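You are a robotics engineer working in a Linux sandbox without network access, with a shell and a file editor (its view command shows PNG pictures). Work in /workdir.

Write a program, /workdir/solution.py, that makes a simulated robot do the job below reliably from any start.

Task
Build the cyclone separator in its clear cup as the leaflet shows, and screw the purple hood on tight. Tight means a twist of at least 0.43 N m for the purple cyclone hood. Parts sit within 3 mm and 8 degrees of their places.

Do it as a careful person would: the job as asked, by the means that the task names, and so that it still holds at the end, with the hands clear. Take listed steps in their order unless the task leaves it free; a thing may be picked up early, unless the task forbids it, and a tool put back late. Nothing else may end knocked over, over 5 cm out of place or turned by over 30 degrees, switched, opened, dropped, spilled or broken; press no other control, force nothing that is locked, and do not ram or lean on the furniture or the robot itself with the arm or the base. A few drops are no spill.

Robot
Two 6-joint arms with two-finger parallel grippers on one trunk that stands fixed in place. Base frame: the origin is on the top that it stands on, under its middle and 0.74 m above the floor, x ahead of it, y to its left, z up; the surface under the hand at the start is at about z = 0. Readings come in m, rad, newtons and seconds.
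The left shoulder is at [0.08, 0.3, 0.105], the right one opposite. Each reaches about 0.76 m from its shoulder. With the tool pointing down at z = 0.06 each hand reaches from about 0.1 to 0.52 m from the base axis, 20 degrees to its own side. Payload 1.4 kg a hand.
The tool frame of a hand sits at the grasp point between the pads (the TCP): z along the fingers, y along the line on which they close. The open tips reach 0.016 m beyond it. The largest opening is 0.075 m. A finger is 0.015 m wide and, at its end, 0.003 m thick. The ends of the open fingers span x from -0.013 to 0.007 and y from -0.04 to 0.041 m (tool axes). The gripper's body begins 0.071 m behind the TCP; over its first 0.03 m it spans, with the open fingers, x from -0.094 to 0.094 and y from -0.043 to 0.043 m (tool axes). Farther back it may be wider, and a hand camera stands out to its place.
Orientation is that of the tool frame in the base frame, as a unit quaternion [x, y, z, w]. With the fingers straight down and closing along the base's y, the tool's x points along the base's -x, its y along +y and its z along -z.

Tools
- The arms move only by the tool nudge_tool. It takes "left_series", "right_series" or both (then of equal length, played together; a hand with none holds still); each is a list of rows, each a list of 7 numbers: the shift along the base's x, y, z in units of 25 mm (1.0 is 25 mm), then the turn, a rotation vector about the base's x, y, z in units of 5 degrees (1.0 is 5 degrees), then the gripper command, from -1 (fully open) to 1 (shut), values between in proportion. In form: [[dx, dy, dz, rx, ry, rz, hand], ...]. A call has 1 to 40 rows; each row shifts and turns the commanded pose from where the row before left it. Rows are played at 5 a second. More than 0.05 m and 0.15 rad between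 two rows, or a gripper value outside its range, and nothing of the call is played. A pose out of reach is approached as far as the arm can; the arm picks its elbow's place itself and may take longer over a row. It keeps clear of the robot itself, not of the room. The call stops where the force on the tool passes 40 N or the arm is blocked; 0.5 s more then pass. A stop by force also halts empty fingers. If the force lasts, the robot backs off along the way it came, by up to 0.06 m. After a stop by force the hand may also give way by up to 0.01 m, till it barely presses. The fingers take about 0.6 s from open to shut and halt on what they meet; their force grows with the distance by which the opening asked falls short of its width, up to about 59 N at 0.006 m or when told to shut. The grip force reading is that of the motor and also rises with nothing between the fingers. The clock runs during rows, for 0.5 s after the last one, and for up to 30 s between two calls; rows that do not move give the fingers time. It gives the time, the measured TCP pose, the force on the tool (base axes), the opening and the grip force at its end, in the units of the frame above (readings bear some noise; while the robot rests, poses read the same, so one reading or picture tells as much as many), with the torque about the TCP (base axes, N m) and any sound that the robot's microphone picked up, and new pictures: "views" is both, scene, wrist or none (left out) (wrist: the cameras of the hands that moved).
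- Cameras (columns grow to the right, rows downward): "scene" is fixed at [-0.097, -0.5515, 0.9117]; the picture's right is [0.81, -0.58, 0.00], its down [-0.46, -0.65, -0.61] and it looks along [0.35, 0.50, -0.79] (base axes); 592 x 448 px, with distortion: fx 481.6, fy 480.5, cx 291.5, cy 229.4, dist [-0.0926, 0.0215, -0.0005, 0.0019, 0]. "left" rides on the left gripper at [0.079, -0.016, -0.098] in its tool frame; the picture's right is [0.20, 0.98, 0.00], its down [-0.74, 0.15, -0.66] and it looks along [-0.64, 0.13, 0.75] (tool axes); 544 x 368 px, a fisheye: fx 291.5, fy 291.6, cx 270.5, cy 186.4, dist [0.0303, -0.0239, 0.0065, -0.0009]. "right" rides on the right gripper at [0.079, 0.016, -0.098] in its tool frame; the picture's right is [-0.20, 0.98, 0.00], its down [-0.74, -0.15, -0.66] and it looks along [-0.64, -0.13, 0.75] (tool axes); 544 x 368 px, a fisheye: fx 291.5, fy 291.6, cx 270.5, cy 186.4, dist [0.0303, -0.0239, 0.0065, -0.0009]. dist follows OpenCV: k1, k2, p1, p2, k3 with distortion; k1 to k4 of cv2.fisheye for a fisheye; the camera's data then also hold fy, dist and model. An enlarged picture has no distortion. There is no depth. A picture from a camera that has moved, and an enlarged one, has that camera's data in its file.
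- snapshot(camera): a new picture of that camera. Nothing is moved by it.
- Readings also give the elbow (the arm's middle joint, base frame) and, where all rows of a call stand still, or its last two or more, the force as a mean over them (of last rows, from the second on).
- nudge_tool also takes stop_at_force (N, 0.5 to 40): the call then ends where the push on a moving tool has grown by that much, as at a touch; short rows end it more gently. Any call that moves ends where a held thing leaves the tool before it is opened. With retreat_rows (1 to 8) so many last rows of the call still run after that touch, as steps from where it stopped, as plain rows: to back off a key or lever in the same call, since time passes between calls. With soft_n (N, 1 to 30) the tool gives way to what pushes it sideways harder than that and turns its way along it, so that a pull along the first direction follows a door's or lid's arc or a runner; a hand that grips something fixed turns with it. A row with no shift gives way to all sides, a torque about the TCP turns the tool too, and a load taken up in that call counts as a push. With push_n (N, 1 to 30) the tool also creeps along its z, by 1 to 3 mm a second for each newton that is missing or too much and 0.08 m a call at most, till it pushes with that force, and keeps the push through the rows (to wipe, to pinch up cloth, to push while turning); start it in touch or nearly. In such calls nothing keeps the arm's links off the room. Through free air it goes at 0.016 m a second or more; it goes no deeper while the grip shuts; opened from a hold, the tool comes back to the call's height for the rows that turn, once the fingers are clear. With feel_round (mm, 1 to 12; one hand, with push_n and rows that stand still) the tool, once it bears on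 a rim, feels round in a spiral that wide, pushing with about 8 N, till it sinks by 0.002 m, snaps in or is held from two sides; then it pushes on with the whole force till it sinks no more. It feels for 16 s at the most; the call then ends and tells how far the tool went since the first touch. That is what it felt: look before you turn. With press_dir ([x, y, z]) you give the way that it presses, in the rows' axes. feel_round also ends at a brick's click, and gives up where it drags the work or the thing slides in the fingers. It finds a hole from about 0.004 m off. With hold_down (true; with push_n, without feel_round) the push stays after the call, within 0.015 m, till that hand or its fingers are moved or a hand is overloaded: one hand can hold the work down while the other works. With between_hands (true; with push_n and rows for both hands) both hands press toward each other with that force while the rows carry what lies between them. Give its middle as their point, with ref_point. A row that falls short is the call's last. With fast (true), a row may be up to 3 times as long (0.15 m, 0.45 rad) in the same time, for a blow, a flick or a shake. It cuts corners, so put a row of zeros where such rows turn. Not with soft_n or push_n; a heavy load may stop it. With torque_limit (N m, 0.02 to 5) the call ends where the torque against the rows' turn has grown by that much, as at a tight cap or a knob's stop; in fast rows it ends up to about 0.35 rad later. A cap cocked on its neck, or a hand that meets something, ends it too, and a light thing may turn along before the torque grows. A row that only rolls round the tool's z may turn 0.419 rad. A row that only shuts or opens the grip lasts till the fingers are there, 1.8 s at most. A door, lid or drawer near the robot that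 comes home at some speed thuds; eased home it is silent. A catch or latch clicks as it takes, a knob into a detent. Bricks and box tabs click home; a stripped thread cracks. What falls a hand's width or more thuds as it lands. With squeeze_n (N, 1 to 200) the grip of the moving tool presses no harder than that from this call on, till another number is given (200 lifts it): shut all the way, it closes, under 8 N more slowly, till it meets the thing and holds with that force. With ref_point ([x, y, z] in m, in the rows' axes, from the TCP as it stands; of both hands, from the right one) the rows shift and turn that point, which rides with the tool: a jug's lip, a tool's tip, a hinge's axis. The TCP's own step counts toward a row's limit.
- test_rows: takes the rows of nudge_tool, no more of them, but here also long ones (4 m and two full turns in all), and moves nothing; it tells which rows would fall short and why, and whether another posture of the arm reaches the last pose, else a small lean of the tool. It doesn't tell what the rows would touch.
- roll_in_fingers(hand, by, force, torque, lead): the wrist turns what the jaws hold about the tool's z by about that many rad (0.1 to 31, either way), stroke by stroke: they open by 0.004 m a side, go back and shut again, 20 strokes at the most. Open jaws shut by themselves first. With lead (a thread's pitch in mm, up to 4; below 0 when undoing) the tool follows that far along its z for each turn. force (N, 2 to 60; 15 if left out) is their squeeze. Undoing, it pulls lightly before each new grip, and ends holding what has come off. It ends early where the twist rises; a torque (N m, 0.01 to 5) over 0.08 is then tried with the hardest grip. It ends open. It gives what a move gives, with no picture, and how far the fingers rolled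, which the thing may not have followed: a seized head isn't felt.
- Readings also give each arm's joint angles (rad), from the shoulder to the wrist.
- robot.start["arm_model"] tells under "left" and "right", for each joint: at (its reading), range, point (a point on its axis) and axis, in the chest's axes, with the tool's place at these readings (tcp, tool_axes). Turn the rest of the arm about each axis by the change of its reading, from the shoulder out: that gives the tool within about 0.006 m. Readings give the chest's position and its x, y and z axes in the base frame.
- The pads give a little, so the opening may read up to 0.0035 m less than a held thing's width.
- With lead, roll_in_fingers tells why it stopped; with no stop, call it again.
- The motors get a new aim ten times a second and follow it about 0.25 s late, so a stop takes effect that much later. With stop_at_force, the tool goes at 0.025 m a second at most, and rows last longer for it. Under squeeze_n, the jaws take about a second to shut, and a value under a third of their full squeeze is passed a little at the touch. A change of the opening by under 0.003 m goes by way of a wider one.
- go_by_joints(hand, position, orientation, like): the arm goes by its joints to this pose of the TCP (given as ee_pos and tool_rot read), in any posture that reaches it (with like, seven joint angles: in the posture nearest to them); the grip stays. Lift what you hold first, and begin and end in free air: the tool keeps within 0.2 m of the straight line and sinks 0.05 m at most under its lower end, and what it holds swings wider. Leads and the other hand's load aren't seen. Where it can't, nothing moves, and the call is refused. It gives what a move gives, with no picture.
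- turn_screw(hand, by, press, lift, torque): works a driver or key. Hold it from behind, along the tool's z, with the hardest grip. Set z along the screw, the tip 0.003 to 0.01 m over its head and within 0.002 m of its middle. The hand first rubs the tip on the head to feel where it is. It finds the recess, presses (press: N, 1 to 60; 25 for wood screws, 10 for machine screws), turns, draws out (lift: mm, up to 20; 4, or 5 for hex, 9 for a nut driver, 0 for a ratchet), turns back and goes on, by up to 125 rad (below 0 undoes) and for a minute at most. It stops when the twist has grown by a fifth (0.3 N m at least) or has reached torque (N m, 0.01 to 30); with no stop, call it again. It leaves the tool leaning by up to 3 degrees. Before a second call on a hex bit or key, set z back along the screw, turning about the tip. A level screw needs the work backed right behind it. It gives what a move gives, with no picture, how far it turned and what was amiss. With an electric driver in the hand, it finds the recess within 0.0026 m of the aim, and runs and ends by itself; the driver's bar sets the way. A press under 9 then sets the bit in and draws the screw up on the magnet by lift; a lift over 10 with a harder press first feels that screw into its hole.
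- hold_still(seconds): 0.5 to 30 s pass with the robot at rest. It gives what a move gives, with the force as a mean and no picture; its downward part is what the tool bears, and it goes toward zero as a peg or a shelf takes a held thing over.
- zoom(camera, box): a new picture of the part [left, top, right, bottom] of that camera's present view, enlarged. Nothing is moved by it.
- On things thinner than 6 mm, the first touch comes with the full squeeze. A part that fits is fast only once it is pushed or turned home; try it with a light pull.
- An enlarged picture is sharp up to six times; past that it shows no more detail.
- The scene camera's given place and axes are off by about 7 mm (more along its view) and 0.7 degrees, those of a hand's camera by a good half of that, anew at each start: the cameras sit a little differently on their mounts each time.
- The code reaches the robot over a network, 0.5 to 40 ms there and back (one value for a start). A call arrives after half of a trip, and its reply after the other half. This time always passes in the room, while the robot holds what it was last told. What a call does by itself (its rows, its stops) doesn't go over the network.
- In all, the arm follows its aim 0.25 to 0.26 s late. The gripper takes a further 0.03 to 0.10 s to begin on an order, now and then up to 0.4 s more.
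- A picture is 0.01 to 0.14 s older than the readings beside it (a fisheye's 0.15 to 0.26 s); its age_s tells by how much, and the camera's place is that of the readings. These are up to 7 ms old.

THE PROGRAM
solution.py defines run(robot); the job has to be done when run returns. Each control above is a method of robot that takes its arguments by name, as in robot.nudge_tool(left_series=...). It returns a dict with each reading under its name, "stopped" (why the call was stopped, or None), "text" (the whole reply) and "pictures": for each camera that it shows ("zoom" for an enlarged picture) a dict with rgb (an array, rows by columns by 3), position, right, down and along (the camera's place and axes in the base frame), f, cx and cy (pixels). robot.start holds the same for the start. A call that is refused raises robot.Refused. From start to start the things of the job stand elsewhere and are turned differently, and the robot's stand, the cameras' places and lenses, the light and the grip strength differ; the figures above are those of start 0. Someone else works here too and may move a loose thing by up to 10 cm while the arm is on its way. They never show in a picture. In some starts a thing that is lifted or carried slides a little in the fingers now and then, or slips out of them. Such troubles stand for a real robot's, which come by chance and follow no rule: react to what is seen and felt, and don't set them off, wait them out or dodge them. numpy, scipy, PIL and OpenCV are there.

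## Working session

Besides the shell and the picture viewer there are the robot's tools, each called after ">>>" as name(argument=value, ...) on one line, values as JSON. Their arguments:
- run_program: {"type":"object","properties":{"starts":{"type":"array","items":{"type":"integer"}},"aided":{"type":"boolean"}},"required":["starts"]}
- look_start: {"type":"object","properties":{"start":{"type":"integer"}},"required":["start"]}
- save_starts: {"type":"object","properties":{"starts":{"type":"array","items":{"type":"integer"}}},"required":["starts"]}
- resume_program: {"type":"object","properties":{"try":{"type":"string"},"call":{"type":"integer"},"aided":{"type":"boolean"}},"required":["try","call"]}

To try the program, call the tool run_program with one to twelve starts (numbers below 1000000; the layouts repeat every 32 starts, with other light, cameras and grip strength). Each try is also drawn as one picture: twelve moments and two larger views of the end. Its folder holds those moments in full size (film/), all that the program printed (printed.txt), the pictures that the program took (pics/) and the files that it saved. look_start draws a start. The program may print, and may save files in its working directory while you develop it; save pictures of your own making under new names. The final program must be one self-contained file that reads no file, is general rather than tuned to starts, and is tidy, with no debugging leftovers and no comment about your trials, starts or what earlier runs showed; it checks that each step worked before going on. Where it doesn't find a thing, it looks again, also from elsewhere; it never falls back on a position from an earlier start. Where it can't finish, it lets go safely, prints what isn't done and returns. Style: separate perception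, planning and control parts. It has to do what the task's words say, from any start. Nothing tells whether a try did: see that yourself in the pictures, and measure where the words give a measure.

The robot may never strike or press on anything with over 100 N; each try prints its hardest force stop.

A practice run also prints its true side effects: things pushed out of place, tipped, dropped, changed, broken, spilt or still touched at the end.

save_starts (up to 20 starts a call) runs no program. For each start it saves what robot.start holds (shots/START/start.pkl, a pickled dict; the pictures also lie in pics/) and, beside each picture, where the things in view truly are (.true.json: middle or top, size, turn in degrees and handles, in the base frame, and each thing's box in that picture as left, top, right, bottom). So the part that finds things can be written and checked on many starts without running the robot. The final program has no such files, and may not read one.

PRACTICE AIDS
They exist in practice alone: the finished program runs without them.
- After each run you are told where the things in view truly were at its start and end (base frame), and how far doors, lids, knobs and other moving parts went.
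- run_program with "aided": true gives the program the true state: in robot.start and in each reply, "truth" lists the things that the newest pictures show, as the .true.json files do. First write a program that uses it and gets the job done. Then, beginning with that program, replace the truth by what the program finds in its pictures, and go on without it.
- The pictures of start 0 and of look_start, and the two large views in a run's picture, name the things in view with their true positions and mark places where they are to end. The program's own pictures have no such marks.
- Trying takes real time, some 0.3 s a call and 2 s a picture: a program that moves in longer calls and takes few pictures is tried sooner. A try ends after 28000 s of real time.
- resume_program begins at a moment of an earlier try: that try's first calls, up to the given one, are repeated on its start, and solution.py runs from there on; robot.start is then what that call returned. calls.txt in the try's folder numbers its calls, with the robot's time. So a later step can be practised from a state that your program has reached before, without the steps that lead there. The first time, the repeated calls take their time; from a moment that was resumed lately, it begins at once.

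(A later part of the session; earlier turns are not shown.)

```bash
cd /workdir; cat src/g_job.py
```

```text
# =============================================================================
# The job: building
# =============================================================================

ATTEMPTS = 8
PRESS = 0.007           # how far the aim goes beyond a seat, to press the part home
STALLED = 0.0045        # a part that stays this much higher than its aim has caught on something
NUDGES = np.array([(0, 0), (0, 0), (1.5, 0), (-1.5, 0), (0, 1.5), (0, -1.5)]) * MM
TIGHT_TWIST = 0.58      # N m over the twist of free running; 0.43 is asked for
THREAD_STIFFNESS = 0.028 / DEG
LEAST_TURN, MOST_TURN = 270 * DEG, 1000 * DEG


class Screwing:
    """Turns the hood on its thread, stroke by stroke, and keeps count."""

    def __init__(self, hood):
        self.hood, self.turned, self.moments = hood, 0.0, []

    @property
    def lacking(self):
        """How much twist is still to come; the readings include the joints' friction."""
        if not self.moments:
            return TIGHT_TWIST
        return TIGHT_TWIST + np.clip(np.median(self.moments), 0, 0.3) - self.moments[-1]

    def tools(self, grips):
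        """Tool poses for grips on the hood, at the height that it has now come down to."""
        return shift(z=-THREAD_LEAD * self.turned) @ shift(*place(self.hood.pose)) @ grips

    def tighten(self, arm, stroke):
        """Clockwise strokes till the twist says that the hood is tight."""
        while self.lacking > 0.03:
            if self.turned > MOST_TURN:
                raise Trouble("it does not get tight")
            arm.grip(self.hood)
            angle, end = 0.0, STROKE_STEP * (len(stroke) - 1)
            while self.lacking > 0.03 and angle < end - DEG:
                step = min(np.clip(self.lacking / THREAD_STIFFNESS, 3 * DEG, 20 * DEG), end - angle)
                way = self.tools(rz(-angle - step * np.r_[0.5, 1]) @ stroke[0])
                arm.straight(shift(z=-PRESS) @ way, TRAVEL, touching=True)
                if not arm.holds(HOOD):
                    raise Trouble("the fingers have slipped off")
                angle, self.turned = angle + step, self.turned + step
                self.moments.append(arm.read("moment")[2])
            arm.let_go(openings(HOOD)[0])
            if self.lacking > 0.03:
                arm.straight(self.tools(stroke[::-4]), TRAVEL)

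    def undo(self, arm, stroke):
        """Strokes the other way, till the hood is off its thread."""
        for _ in range(int(self.turned / (STROKE_STEP * (len(stroke) - 1)) + 1.5)):
            arm.straight(self.tools(stroke[::4]), TRAVEL)
            arm.grip(self.hood)
            self.turned = max(0, self.turned - STROKE_STEP * (len(stroke) - 1))
            arm.straight(self.tools(stroke[::-4]), CARRY, touching=True)
            arm.let_go(openings(HOOD)[0])


class Job:
    def __init__(self, robot):
        link = Link(robot)
        self.arms = {name: Arm(link, name) for name in SIDE}
        self.bench = Bench()
        self.mover = Mover(self.arms, self.bench)
        self.eyes = Eyes(link, self.arms, self.bench)
        self.scout = Scout(self.arms, self.bench, self.eyes, self.mover)
        self.to_do, self.screwing = list(BUILD_ORDER), None

    def run(self):
        self.mover.rise()
        self.scout.survey()
        while self.to_do:
            self.persist(self.screw_on if self.to_do[0] is HOOD else self.build_in, self.to_do[0])
            self.to_do.pop(0)

    def persist(self, step, kind):
        """Tries the next step till it reports that it is done."""
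        failures = 0
        for _ in range(ATTEMPTS):
            try:
                if step(kind, failures):
                    return
            except Trouble as trouble:
                print(f"The {kind.name}: {trouble}.")
                failures += 1
                self.free_hand()
        raise Trouble(f"the {kind.name} could not be put in its place")

    def build_in(self, kind, failures):
        """Makes one move with a part; whether that has put it in its seat."""
        self.scout.update(kind)
        move = self.choose_move(kind, failures)
        arm = self.arms[move.hand]
        self.pick(arm, move)
        self.put(arm, move.spot)
        return move.thing.fixed

    def choose_move(self, kind, failures):
        planner = MovePlanner(self.mover.spaces())
        thing, seat = planner.match(self.bench.loose(kind), self.bench.seats(kind))
        moves = planner.moves(thing, seat, lambda: self.bench.stopovers(thing))
        for move in moves[failures:] + moves[:failures]:
            arm = self.arms[move.hand]
            tool = thing.pose @ move.grip
            tools = [tool @ BACK_OFF, tool, tool @ BACK_OFF, move.spot.pose @ move.grip_at_spot]
            if arm.reaches(arm.model.solve(np.array(tools))):
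                return move
        raise Trouble("neither hand can get at it")

    def pick(self, arm, move):
        thing = move.thing
        self.mover.travel(arm, arm.model.solve(thing.pose @ move.grip @ BACK_OFF),
                          openings(thing.kind)[0])
        self.scout.confirm(arm, thing)
        tool = thing.pose @ move.grip
        arm.straight([tool @ shift(z=-0.035), tool], APPROACH)
        arm.settle(tool, PAD, 1.8 * MM)
        arm.grip(thing)
        arm.straight([shift(z=LIFT) @ arm.tool], APPROACH)
        self.scout.check_grip(arm)

    def carry(self, arm, spot):
        """Brings the held part over the spot, turned as suits the arm best."""
        thing = arm.load.thing
        spins = np.arange(0, 2 * np.pi - DEG, spot.period or 10 * DEG)
        options = rz(spins) @ inv(arm.load.pose)
        costs = place_cost(self.mover.space(arm), thing, spot, options)
        for index in np.argsort(costs)[:min(4, np.isfinite(costs).sum())]:
            if arm.reaches(arm.model.solve(spot.pose @ options[index][None])):
                over = over_spot(arm.model, thing.kind, spot, options[index])
                self.mover.travel(arm, arm.model.solve(over))
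                return
        raise Trouble("it cannot be put in as it is held")

    def put(self, arm, spot):
        thing = arm.load.thing
        self.carry(arm, spot)
        target = spot.pose
        for nudge in NUDGES:
            above = shift(z=spot.entry + LOOK_ABOVE) @ tool_for(arm, target, spot.period)
            arm.straight([above], APPROACH)
            self.scout.check_grip(arm)
            target, _ = self.scout.apparent(arm, spot, arm.held)
            if self.lower(arm, spot, shift(*nudge) @ target):
                break
        else:
            raise Trouble("it does not go in")
        thing.pose = spot.pose @ inv(target) @ arm.held.pose
        arm.let_go(openings(thing.kind)[1])
        self.mover.back_off(arm)
        self.verify(arm, thing, spot)

    def lower(self, arm, spot, target):
        """Lowers the held part onto the target; whether it went all the way."""
        tool = tool_for(arm, target, spot.period)
        poised = shift(z=spot.entry + 0.003) @ tool
        arm.straight([poised], INSERT)
        arm.settle(poised, place(arm.load.pose), 1.2 * MM)
        first = max(spot.entry - 0.009, -PRESS)
        for height in np.linspace(first, -PRESS, int(np.ceil((first + PRESS) / 0.02)) + 1):
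            arm.straight([shift(z=height) @ tool], INSERT, touching=True)
            if place(arm.held.pose)[2] - place(target)[2] > max(height, 0) + STALLED:
                return False
        arm.settle(shift(z=-0.002) @ tool, place(arm.load.pose), 1.0 * MM)
        return True

    def verify(self, arm, thing, spot):
        """Looks at a part that has been let go, and notes it as built in if it sits well."""
        target, view = self.scout.apparent(arm, spot, thing)
        seated = target @ rz(spin_to(spot.pose, thing.pose, spot.period))
        fit = measure_seated([view], thing.at(seated), self.bench.but(thing))
        if fit.support < SURE - 0.1:
            self.bench.things.remove(thing)
            raise Trouble("it cannot be made out where it was put")
        error = inv(seated) @ fit.pose
        thing.pose = spot.pose @ inv(target) @ fit.pose
        if spot.final:
            if norm(place(error)) > 3 * MM or tilt(error) > 3 * DEG:
                raise Trouble("it does not sit right")
            thing.pose, thing.fixed = spot.pose @ rz(heading(inv(spot.pose) @ thing.pose)), True
            self.bench.things = self.bench.but(thing) + [thing]

    def screw_on(self, kind, failures):
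        """Puts the hood on if need be, and screws it tight; takes it back if it jams."""
        if not self.screwing:
            if not self.build_in(kind, failures):
                return False
            self.screwing = Screwing(self.bench.assembly[-1])
        screwing = self.screwing
        hand, stroke = screwing_stroke(self.mover.spaces(), screwing.hood)
        if hand is None:
            raise Trouble("neither hand can turn it")
        arm, start = self.arms[hand], screwing.tools(stroke[0])
        self.mover.travel(arm, arm.model.solve(start @ BACK_OFF), openings(kind)[0])
        arm.straight([start], APPROACH)
        screwing.tighten(arm, stroke)
        if screwing.turned < LEAST_TURN:
            screwing.undo(arm, stroke)
            screwing.hood.fixed, self.screwing = False, None
            raise Trouble("it jams before it is down")
        self.mover.back_off(arm)
        return True

    def free_hand(self):
        """After a trouble: puts down what is held, and draws the hand back."""
        arm = self.mover.active
        if not arm:
            return
        thing = arm.load.thing if arm.load else None
        if thing and not thing.fixed and arm.holds(thing.kind):
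            for spot in self.bench.stopovers(arm.held):
                try:
                    return self.put(arm, spot)
                except Trouble:
                    if not arm.load:
                        break
        if arm.load and not thing.fixed:
            self.bench.things.remove(thing)
        arm.let_go(min(max(arm.opening, arm.width + 0.011), FULL_OPENING))
        self.mover.back_off(arm)


def run(robot):
    job = Job(robot)
    try:
        job.run()
    except Trouble as trouble:
        names = ", ".join(dict.fromkeys(kind.name for kind in job.to_do))
        print(f"Stopped: {trouble}. Not done: {names}; the hood is not screwed tight.")
    try:
        if job.mover.active:
            job.mover.park(job.mover.active)
    except Trouble as trouble:
        print(f"The hand could not be parked: {trouble}.")
```

```bash
cd /workdir; cat src/a_geometry.py src/b_shapes.py
```

```text
"""Builds the cyclone separator in its cup and screws the hood on.

The file has five parts: geometry (poses, kinematics, the parts' shapes),
perception (finding things in pictures, calibrating the arms), planning
(grasps and collision-free paths), control (moves, grips, screwing) and the
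job that ties them together. Units are metres and radians; poses are 4x4
matrices in the base frame, and most helpers also take stacks of them.
"""
import itertools
from dataclasses import dataclass, field
from functools import cached_property

import cv2
import numpy as np
from scipy.optimize import linear_sum_assignment
from scipy.spatial.transform import Rotation

MM = 0.001
DEG = np.pi / 180


class Trouble(Exception):
    """A step did not work; it may be tried again."""


# =============================================================================
# Geometry: poses
# =============================================================================

def shift(x=0.0, y=0.0, z=0.0):
    x, y, z = np.broadcast_arrays(x, y, z)
    pose = np.zeros(x.shape + (4, 4)) + np.eye(4)
    pose[..., 0, 3], pose[..., 1, 3], pose[..., 2, 3] = x, y, z
    return pose


def turn(axis, angle):
    i, j = (axis + 1) % 3, (axis + 2) % 3
    pose = np.zeros(np.shape(angle) + (4, 4)) + np.eye(4)
    pose[..., i, i] = pose[..., j, j] = np.cos(angle)
    pose[..., j, i] = np.sin(angle)
    pose[..., i, j] = -np.sin(angle)
    return pose


def rx(angle):
    return turn(0, angle)


def ry(angle):
    return turn(1, angle)


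def rz(angle):
    return turn(2, angle)


inv = np.linalg.inv
norm = np.linalg.norm


def place(pose):
    return pose[..., :3, 3]


def apply(pose, points):
    """The points (n x 3) carried by each pose."""
    return points @ pose[..., :3, :3].swapaxes(-1, -2) + pose[..., None, :3, 3]


def frame(axes, origin):
    """The pose with these three axes (made square) and this origin."""
    u, _, vt = np.linalg.svd(np.array(axes, float).T)
    pose = shift(*origin)
    pose[:3, :3] = u @ vt
    return pose


def twist(step, centre):
    """Shift by step[:3] and turn by the rotation vector step[3:] about centre."""
    step = np.asarray(step, float)
    rotation = Rotation.from_rotvec(step[..., 3:].reshape(-1, 3)).as_matrix()
    pose = np.zeros(step.shape[:-1] + (4, 4)) + np.eye(4)
    pose[..., :3, :3] = rotation.reshape(step.shape[:-1] + (3, 3))
    pose[..., :3, 3] = centre + step[..., :3] - pose[..., :3, :3] @ centre
    return pose


def gap(to, start):
    """The shift and rotation vector that lead from one pose to another."""
    rotation = to[..., :3, :3] @ start[..., :3, :3].swapaxes(-1, -2)
    vector = Rotation.from_matrix(rotation.reshape(-1, 3, 3)).as_rotvec()
    return np.concatenate([place(to) - place(start),
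                           vector.reshape(rotation.shape[:-1])], -1)


def line(start, end, count=8):
    """Poses evenly spaced on the straight way, both ends included."""
    steps = np.linspace(0, 1, count)[:, None] * gap(end, start)
    return twist(steps, place(start)) @ start


def tilt(pose):
    return np.arccos(np.clip(pose[..., 2, 2], -1, 1))


def heading(pose):
    return np.arctan2(pose[1, 0] - pose[0, 1], pose[0, 0] + pose[1, 1])


def levelled(pose, height=0.0):
    return shift(*place(pose)[:2], height) @ rz(heading(pose))


def wrap(angle, period=2 * np.pi):
    return (angle + period / 2) % period - period / 2


def grid(*axes):
    """All combinations of the values, as one flat array for each axis."""
    return [values.ravel() for values in np.meshgrid(*axes, indexing="ij")]


def span(limit, step):
    count = round(limit / step)
    return np.arange(-count, count + 1) * step


# =============================================================================
# Geometry: the arms
# =============================================================================

SIDE = {"left": 1.0, "right": -1.0}
BASE = np.array([0.06, 0.30, 0.105])
SHOULDER, UPPER_ARM, FOREARM, WRIST, CRANK = 0.02, 0.264, 0.2523, 0.074, 0.2402
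FLANGE_TO_TCP = shift(0.044, 0, 0.1663)
JOINT_LOW = np.array([-2.58, -1.535, 0.035, -1.5359, 0.035, -2.059])
JOINT_HIGH = np.array([3.019, 2.059, 3.054, 1.5359, 3.1067, 2.059])
SAG = np.array([(0, 0.4, 0, 0, 0, 0), (0, 0.25, 0.2, 0, 0, 0), (0, 0.07, 0.07, 0.65, 0, 0)]) * DEG
FULL_OPENING = 0.075
DOWN = np.diag([-1.0, 1.0, -1.0, 1.0])


def pointing(yaw, pitch, roll=0.0):
    """The tool facing along yaw, its fingers pitched outward from straight down."""
    return rz(yaw) @ ry(-pitch) @ rx(roll) @ DOWN


def link_poses(side, joints):
    """Poses of the upper arm, the forearm, the wrist link and the tool."""
    q = np.moveaxis(joints, -1, 0)
    upper = shift(*BASE * (1, side, 1)) @ rz(-side * q[0]) @ shift(SHOULDER) @ ry(q[1])
    fore = upper @ shift(z=UPPER_ARM) @ ry(q[2] - CRANK)
    wrist = fore @ shift(z=FOREARM) @ ry(q[3] + CRANK)
    flange = wrist @ shift(z=WRIST) @ rx(-side * (q[4] - np.pi / 2)) @ rz(-side * q[5])
    return upper, fore, wrist, flange @ FLANGE_TO_TCP


def forward(side, joints):
    return link_poses(side, joints)[3]


def backward(side, tool):
    """The joint angles for tool poses; NaN where they are too far away."""
    x, y, z = np.moveaxis(place(tool @ inv(FLANGE_TO_TCP)) - BASE * (1, side, 1), -1, 0)
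    azimuth = np.arctan2(y, x)
    local = rz(-azimuth) @ tool
    sway = -np.arcsin(np.clip(local[..., 1, 2], -1, 1))
    slope = np.arctan2(local[..., 0, 2], local[..., 2, 2]) % (2 * np.pi)
    rest = rx(-sway) @ ry(-slope) @ local
    roll = np.arctan2(rest[..., 1, 0], rest[..., 0, 0])
    out = np.hypot(x, y) - SHOULDER - WRIST * np.sin(slope)
    up = z - WRIST * np.cos(slope)
    cosine = (out ** 2 + up ** 2 - UPPER_ARM ** 2 - FOREARM ** 2) / (2 * UPPER_ARM * FOREARM)
    bend = np.arccos(np.where(np.abs(cosine) < 1, cosine, np.nan))
    lean = np.arctan2(out, up) - np.arctan2(FOREARM * np.sin(bend),
                                            UPPER_ARM + FOREARM * np.cos(bend))
    return np.stack([-side * azimuth, lean, bend + CRANK, slope - lean - bend - CRANK,
                     np.pi / 2 - side * sway, -side * roll], -1)


def joint_room(joints):
    """The least distance to a joint limit; negative where there is no solution."""
    room = np.minimum(joints - JOINT_LOW, JOINT_HIGH - joints).min(-1)
    return np.nan_to_num(room, nan=-1.0)


def sag(joints):
    """How far the three lifting joints give under the arm's own weight."""
    levers = np.sin(np.cumsum(joints[..., 1:4], -1) - (0, CRANK, 0))
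    return levers @ SAG


class ArmModel:
    """Where the tool and the hand camera truly are for given joint readings.

    The 18 errors are six joint offsets, a twist of the arm's base and a twist
    of the camera on its mount.
    """

    def __init__(self, side, mount, errors=np.zeros(18)):
        self.side, self.nominal_mount, self.errors = side, mount, errors
        self.foot = BASE * (1, side, 0)
        self.base = twist(errors[6:12], self.foot)
        self.mount = twist(errors[12:], place(mount)) @ mount

    def changed(self, step):
        return ArmModel(self.side, self.nominal_mount, self.errors + step)

    def links(self, joints):
        true = joints + self.errors[:6] + sag(joints)
        return [self.base @ pose for pose in link_poses(self.side, true)]

    def tool(self, joints):
        return self.links(joints)[3]

    def camera(self, joints):
        return self.tool(joints) @ self.mount

    def solve(self, tool):
        joints = backward(self.side, inv(self.base) @ tool) - self.errors[:6]
        return joints - sag(joints)


# =============================================================================
# Geometry: the things (sizes in millimetres, z up from each thing's foot)
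# =============================================================================

SMOOTH = 0


def circle(radius, count, z=0.0):
    angle = np.arange(count) * 2 * np.pi / count
    return np.c_[radius * np.cos(angle), radius * np.sin(angle), np.full(count, z)]


def dabs(*rings):
    """Points on level circles (r, z) that show a thing's colour from any side."""
    return np.vstack([circle(r, 8, z) for r, z in rings]) * MM


def six(radius, size, z):
    return [(x, y, z, size) for x, y, _ in circle(radius, 6)]


def box_edges(box):
    corners = list(itertools.product(*box))
    return [(a, b) for a, b in itertools.combinations(corners, 2)
            if np.count_nonzero(np.subtract(a, b)) == 1 and b[2] == box[2][1]]


def outside(*beyond):
    """Distance to a block, from how far a point lies beyond each pair of its faces."""
    return (np.sqrt(sum(np.maximum(b, 0) ** 2 for b in beyond))
            + np.minimum(np.max(beyond, 0), 0))


class Shape:
    """A turned profile and boxes, with the edges that a camera sees on them.

    profile: (r, z) points up the outside and down the inside; a third value
    marks one without a visible crease. holes, rings: level circles (x, y, z, r),
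    those of holes going right through. For collision checks only: bands (inner r,
    outer r, low z, high z) that enclose the profile, and blocks (further boxes).
    """

    def __init__(self, profile=(), holes=(), rings=(), boxes=(), lines=(), bands=(), blocks=()):
        def metres(values, *shape):
            return np.array(values, float).reshape(-1, *shape) * MM

        creases = [(0, 0, p[1], p[0]) for p in profile if p[0] and len(p) == 2]
        self.profile = metres([p[:2] for p in profile], 2)
        self.holes = metres(holes, 4)
        self.rings = metres([*rings, *holes, *creases], 4)
        self.boxes = metres(boxes, 3, 2)
        self.lines = metres([*lines, *(e for box in boxes for e in box_edges(box))], 2, 3)
        self.bands = metres(bands, 4)
        self.blocks = metres([*boxes, *blocks], 3, 2)
        self.hull = np.vstack(
            [circle(r * part, int(r * part / 0.002) + 1, z) for _, r, low, high in self.bands
             for part, z in ((1, low), (0.7, low), (0.35, low), (1, high))]
            + [list(itertools.product(*box)) for box in self.blocks])
        self.middle = (self.hull.min(0) + self.hull.max(0)) / 2
        self.size = norm(self.hull - self.middle, axis=1).max()
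        self.radius = self.bands[:, 1].max(initial=0)

    def distance(self, points):
        x, y, z = points.T
        r = np.hypot(x, y)
        return np.min(
            [outside(np.maximum(r - outer, inner - r if inner else -1),
                     np.maximum(low - z, z - high)) for inner, outer, low, high in self.bands]
            + [outside(*np.maximum(box[:, 0] - points, points - box[:, 1]).T)
               for box in self.blocks], 0)

    def outline(self, eye):
        """The straight sides of the profile as seen from the eye."""
        sides = []
        for (r0, z0), (r1, z1) in zip(self.profile, self.profile[1:]):
            if z1 - z0 > 0.0035:
                cosine = (r0 + (r1 - r0) * (eye[2] - z0) / (z1 - z0)) / (norm(eye[:2]) + 1e-9)
                if abs(cosine) < 0.95:
                    for angle in np.arctan2(eye[1], eye[0]) + np.arccos(cosine) * np.r_[1, -1]:
                        c, s = np.cos(angle), np.sin(angle)
                        sides.append(np.array([[r0 * c, r0 * s, z0], [r1 * c, r1 * s, z1]]))
        return sides

    def edges(self, eye, step):
        """Points along all edges, and the edges' directions there."""
        points, directions = [], []
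        for x, y, z, r in self.rings:
            unit = circle(1, max(10, int(2 * np.pi * r / step)))
            points.append(unit * r + (x, y, z))
            directions.append(np.cross((0, 0, 1), unit))
        for a, b in [*self.lines, *self.outline(eye)]:
            count = max(1, int(norm(b - a) / step))
            points.append(a + (b - a) * (np.arange(count)[:, None] + 0.5) / count)
            directions.append(np.tile((b - a) / norm(b - a), (count, 1)))
        return np.vstack(points), np.vstack(directions)

    def hides(self, points, eye):
        """Which points this shape hides from the eye."""
        rays = eye - points
        far = norm(rays, axis=1)
        rays = rays / far[:, None]
        rays[np.abs(rays) < 1e-9] = 1e-9
        hidden = np.zeros(len(points), bool)
        skin = 0.05 * MM

        def between(t):
            return (t > 0.4 * MM) & (t < far)

        for (r0, z0), (r1, z1) in zip(self.profile, self.profile[1:]):
            if z0 == z1:
                t = (z0 - points[:, 2]) / rays[:, 2]
                hit = points[:, :2] + t[:, None] * rays[:, :2]
                r = norm(hit, axis=1)
                solid = (norm(hit[:, None] - self.holes[:, :2], axis=2) > self.holes[:, 3]).all(1)
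                hidden |= between(t) & solid & ((r - r0) * (r - r1) <= 0)
                continue
            slope = (r1 - r0) / (z1 - z0)
            r = r0 + slope * (points[:, 2] - z0) - skin * np.sign(z1 - z0)
            a = (rays[:, :2] ** 2).sum(1) - (slope * rays[:, 2]) ** 2
            b = (points[:, :2] * rays[:, :2]).sum(1) - r * slope * rays[:, 2]
            square = b * b - a * ((points[:, :2] ** 2).sum(1) - r * r)
            for root in np.sqrt(np.maximum(square, 0)) * np.c_[[1, -1]]:
                t = (root - b) / a
                z = points[:, 2] + t * rays[:, 2]
                hidden |= (square > 0) & between(t) & ((z - z0) * (z - z1) <= 0)
        for box in self.boxes:
            t = (box.T[:, None] + skin * np.r_[1, -1][:, None, None] - points) / rays
            enter, leave = t.min(0).max(1), t.max(0).min(1)
            hidden |= (leave > np.maximum(enter, 0.4 * MM)) & (enter < far)
        return hidden


@dataclass(frozen=True, eq=False)
class Kind:
    """A kind of thing; for a part also how it is gripped and where it goes (mm)."""
    name: str
    shape: Shape
    colour: str = ""
    dabs: np.ndarray = None
    period: float = 0.0     # the turn after which it looks the same; 0 if round
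    tips: float = 0.0       # height of the fingertips on it
    width: float = 0.0      # what the fingers read when they hold it
    aside: float = 0.0      # distance of a pinched wall from its axis
    squeeze: float = 200.0  # newtons
    seat: float = 0.0       # height of its foot when it is built in
    entry: float = 0.0      # height of its foot when it first has to fit closely
    clear: float = 0.0      # height of its foot for passing over the assembly
    lying: tuple = ()       # tilt (degrees) and height of its foot when on its side


TUBE = Kind(
    "grey dust tube",
    Shape([(20.1, 0, SMOOTH), (25.5, 0), (25.5, 43.2), (23, 43.2, SMOOTH), (23, 65.7),
           (22, 67, SMOOTH), (20.1, 67), (20.1, 0, SMOOTH)], bands=[(0, 25.5, 0, 67)]),
    "grey", dabs((17, 14), (17, 32), (17, 52)),
    tips=49, width=45, seat=14, entry=34, clear=104, lying=(90, 25.5))
SKIRT = Kind(
    "orange dust skirt",
    Shape([(50, 0), (50, 3), (27, 15.5), (27, 28), (23.6, 28), (23.6, 13), (50, 0, SMOOTH)],
          bands=[(0, 50, 0, 6), (0, 44, 6, 13), (0, 30, 13, 28)]),
    "orange", dabs((44, 6), (34, 12)),
    tips=18, width=52.7, seat=45, entry=89, clear=104)
SHROUD = Kind(
    "mesh shroud",
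    Shape([(46, 0), (48.6, 0), (48.6, 24, SMOOTH), (55.2, 24), (57, 30, SMOOTH), (60.5, 30),
           (60.5, 32), (56, 32, SMOOTH), (56, 50), (54.4, 50), (53, 33.2, SMOOTH), (46, 33.2),
           (46, 0, SMOOTH)], bands=[(46, 49, 0, 24), (46, 60.5, 24, 33), (53, 56, 33, 50)]),
    "black", dabs((48, 14), (56, 30), (55, 42)),
    tips=37, width=3, aside=54.5, seat=59, entry=89, clear=104)
DECK = Kind(
    "white cone deck",
    Shape([(0, 0), (52, 0), (52, 6), (7.9, 6), (7.9, 19.4), (0, 19.4)], holes=six(35, 10, 6),
          rings=six(35, 10, 0), bands=[(0, 52, 0, 6), (0, 8, 6, 20)]),
    "white", dabs((48, 6), (18, 6)),
    period=60 * DEG, tips=9, width=14.5, seat=92, entry=109, clear=124)
CONE = Kind(
    "yellow cyclone cone",
    Shape([(0, 0), (4.4, 0), (9.5, 24, SMOOTH), (9.5, 30, SMOOTH), (12, 30), (12, 54), (9.1, 54),
           (9.1, 27, SMOOTH), (0, 27)], bands=[(0, 9.5, 0, 30), (0, 12, 30, 54)]),
    "yellow", dabs((3, 16), (6, 31), (6, 44)),
    tips=42, width=22.3, squeeze=15, seat=68, entry=98, clear=138, lying=(76, 4.3))
DISC = Kind(
    "blue vortex disc",
    Shape([(0, 9), (50, 9), (50, 12.3), (10.9, 12.3), (10.9, 32.5), (8.4, 36), (0, 36)],
          holes=six(35.2, 3.9, 12.5), bands=[(0, 50, 0, 13), (0, 11, 13, 36)]),
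    "blue", dabs((44, 13), (22, 13)),
    period=60 * DEG, tips=19, width=20.4, seat=113, entry=122, clear=138)
CARTRIDGE = Kind(
    "small pleated cartridge",
    Shape([(11.5, 0, SMOOTH), (27, 0), (27, 3.7), (27, 26.6), (27, 30), (12.6, 30),
           (11.5, 29, SMOOTH), (11.5, 0, SMOOTH)], bands=[(0, 27, 0, 30)]),
    "charcoal", dabs((20, 8), (20, 26)),
    tips=12, width=52.9, seat=126, entry=149, clear=164, lying=(90, 27))
HOOD = Kind(
    "purple cyclone hood",
    Shape([(0, 0), (65, 0), (65, 12.2), (65, 53.5), (34.2, 81.8), (20.4, 81.8), (20.4, 106),
           (15.8, 106), (15.8, 81.8, SMOOTH), (0, 81.8)],
          bands=[(0, 65, 0, 58), (0, 58, 58, 70), (0, 45, 70, 82), (0, 21, 82, 106)]),
    "purple", dabs((52, 25), (48, 55)),
    tips=85, width=40.1, seat=85.5, entry=109, clear=174)
BUILD_ORDER = [TUBE, SKIRT, SHROUD, DECK] + 6 * [CONE] + [DISC, CARTRIDGE, HOOD]
HOLE_CIRCLE = 35 * MM
THREAD_LEAD = 4.3 * MM / (2 * np.pi)

JIG = Kind(
    "jig with the clear cup",
    Shape([(0, 10.2), (61, 10.2), (61, 21.2), (0, 21.2)],
          rings=[(x, y, 9.7, 3.9) for x in (-68, 92) for y in (-68, 68)]
          + [(0, 0, 89, 61), (0, 0, 89.6, 58)],
          boxes=[((-78, 102), (-78, 78), (0, 8.6))] + [(x, y, (8.6, 25)) for x, y in (
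              ((-73.5, -61.8), (-13.8, 13.8)), ((-13.8, 13.8), (61.8, 73.5)),
              ((-13.8, 13.8), (-73.5, -61.8)), ((61.5, 90), (9.8, 21.4)),
              ((61.5, 90), (-21.4, -9.8)))],
          bands=[(58, 61, 9, 89), (0, 58, 9, 21)],
          blocks=[((61, 93), (-9, 9), (9, 80)), ((93, 102), (-13, 13), (9, 25))]),
    "wood", np.c_[tuple(grid((-66, -45, 45, 66), (-66, -52, 52, 66), [9]))] * MM, period=2 * np.pi)
STAND_HOLES = [(x, y, 40, 10) for x in (-25, 25) for y in (-50, 0, 50)]
STAND = Kind("cone stand", Shape(rings=STAND_HOLES, boxes=[((-50, 50), (-75, 75), (0, 40))]),
             "wood", dabs((42, 15), (42, 38), (8, 40)), period=np.pi)
MAST = Kind("camera mast", Shape(bands=[(0, 52, 0, 45), (0, 35, 45, 90), (0, 15, 90, 200)]))
MAST_COVERS = [np.array(balls) * MM for balls in (
    [(0, 0, 25, 52)], [(0, 0, 60, 28), (-160, 0, 540, 28)], [(-110, 0, 650, 95)])]
ARM_FOOT = Kind("foot of an arm", Shape(blocks=[((-38, 38), (-100, 100), (0, 20))],
                                        bands=[(0, 48, 0, 140)]))
LEAFLET_ZONE = Kind("zone of the leaflet, behind the jig", Shape(
    blocks=[((247 + z * 0.566, 460), (-212, 212), (z, z + 22)) for z in range(0, 265, 22)]))
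NEIGHBOUR_ZONES = Kind("neighbouring workplaces, beside the jig", Shape(
    blocks=[(x, sorted((side * y, side * 1200)), (0, top)) for side in (-1, 1)
            for x, y, top in (((-200, 500), 465, 65), ((170, 500), 620, 280))]))

FINGER_ROWS = [(12.5, 2.5, (2, -6)), (6, 3, (1.5, -6, -14)), (-2, 3.5, (1, -10, -23)),
               (-13, 4.5, (0, -12, -24, -36)), (-28, 8, (-3, -22, -41, -60)),
               (-48, 13, (-10, -33, -56, -79))]
FINGER_EDGES = [((4.8, 40.8, 13.7), (4.3, 45.7, -12.3)), ((4.3, 45.7, -12.3), (3.2, 62.1, -48.9)),
                ((4.7, 37.7, 14.1), (-6.5, 37.1, 12.0)), ((-6.5, 37.1, 12.0), (-56.9, 41.4, -27.2))]
OPEN_FINGERS = Kind("open fingers", Shape(
    lines=np.vstack([FINGER_EDGES, np.multiply(FINGER_EDGES, (1, -1, 1))]),
    blocks=[((-57, 5), (-62, 62), (-49, 15))]))
PAD = np.array([-2, 0, 10]) * MM


def finger_balls(opening):
    """Balls (x, y, z, r) in the tool frame that fill the two fingers."""
    return np.array([(x, side * (opening / MM / 2 + r), z, r) for side in (-1, 1)
                     for z, r, places in FINGER_ROWS for x in places]) * MM


def hand_balls(side):
    """Balls in the tool frame that fill the gripper's body (12) and its camera (3)."""
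    rails = [(x, y, -76, 18) for x in (-12, -44, -78) for y in (-42, 0, 42)]
    motor = [(-44, 0, z, 36) for z in (-110, -140, -170)]
    camera = [(15, -8 * side, -120, 16), (50, -12 * side, -120, 16), (87, -18 * side, -107, 27)]
    return np.array(rails + motor + camera) * MM


def along_z(radius, start, end, x=0.0):
    return np.array([(x, 0, z, radius) for z in np.linspace(start, end, 7)]) * MM


LINK_BALLS = [along_z(40, 45, 264), along_z(42, 0, 252, -12),
              np.array([(0, 0, 0, 42), (0, 0, 40, 40), (0, 0, 74, 40), (-48, 0, 74, 36)]) * MM]


def moved_balls(pose, balls):
    centres = apply(pose, balls[:, :3])
    return np.concatenate([centres, np.broadcast_to(balls[:, 3:], centres[..., :1].shape)], -1)


def arm_balls(model, joints):
    """Balls in the base frame that fill a whole arm, but for its fingers."""
    parts = zip(model.links(joints), LINK_BALLS + [hand_balls(model.side)])
    return np.concatenate([moved_balls(pose, balls) for pose, balls in parts], -2)


def arm_covers(model, joints, opening, margin):
    """Groups of balls whose hulls cover an arm in a picture; the last is its camera."""
    *links, tool = model.links(joints)
    groups = [moved_balls(pose, balls) for pose, balls in zip(links, LINK_BALLS)]
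    groups.append(moved_balls(model.base @ shift(*model.foot), along_z(48, 20, 100)))
    for finger in np.split(finger_balls(opening), 2):
        groups += [moved_balls(tool, part) for part in (finger[:12], finger[8:])]
    groups += np.split(moved_balls(tool, hand_balls(model.side)), [12])
    return [balls + (0, 0, 0, margin) for balls in groups]


@dataclass(eq=False)
class Thing:
    kind: Kind
    pose: np.ndarray
    fixed: bool = False

    @property
    def middle(self):
        return apply(self.pose, self.kind.shape.middle[None])[0]

    @property
    def hull(self):
        return apply(self.pose, self.kind.shape.hull)

    def distance(self, points):
        return self.kind.shape.distance(apply(inv(self.pose), points))

    def at(self, pose):
        return Thing(self.kind, pose, self.fixed)
```

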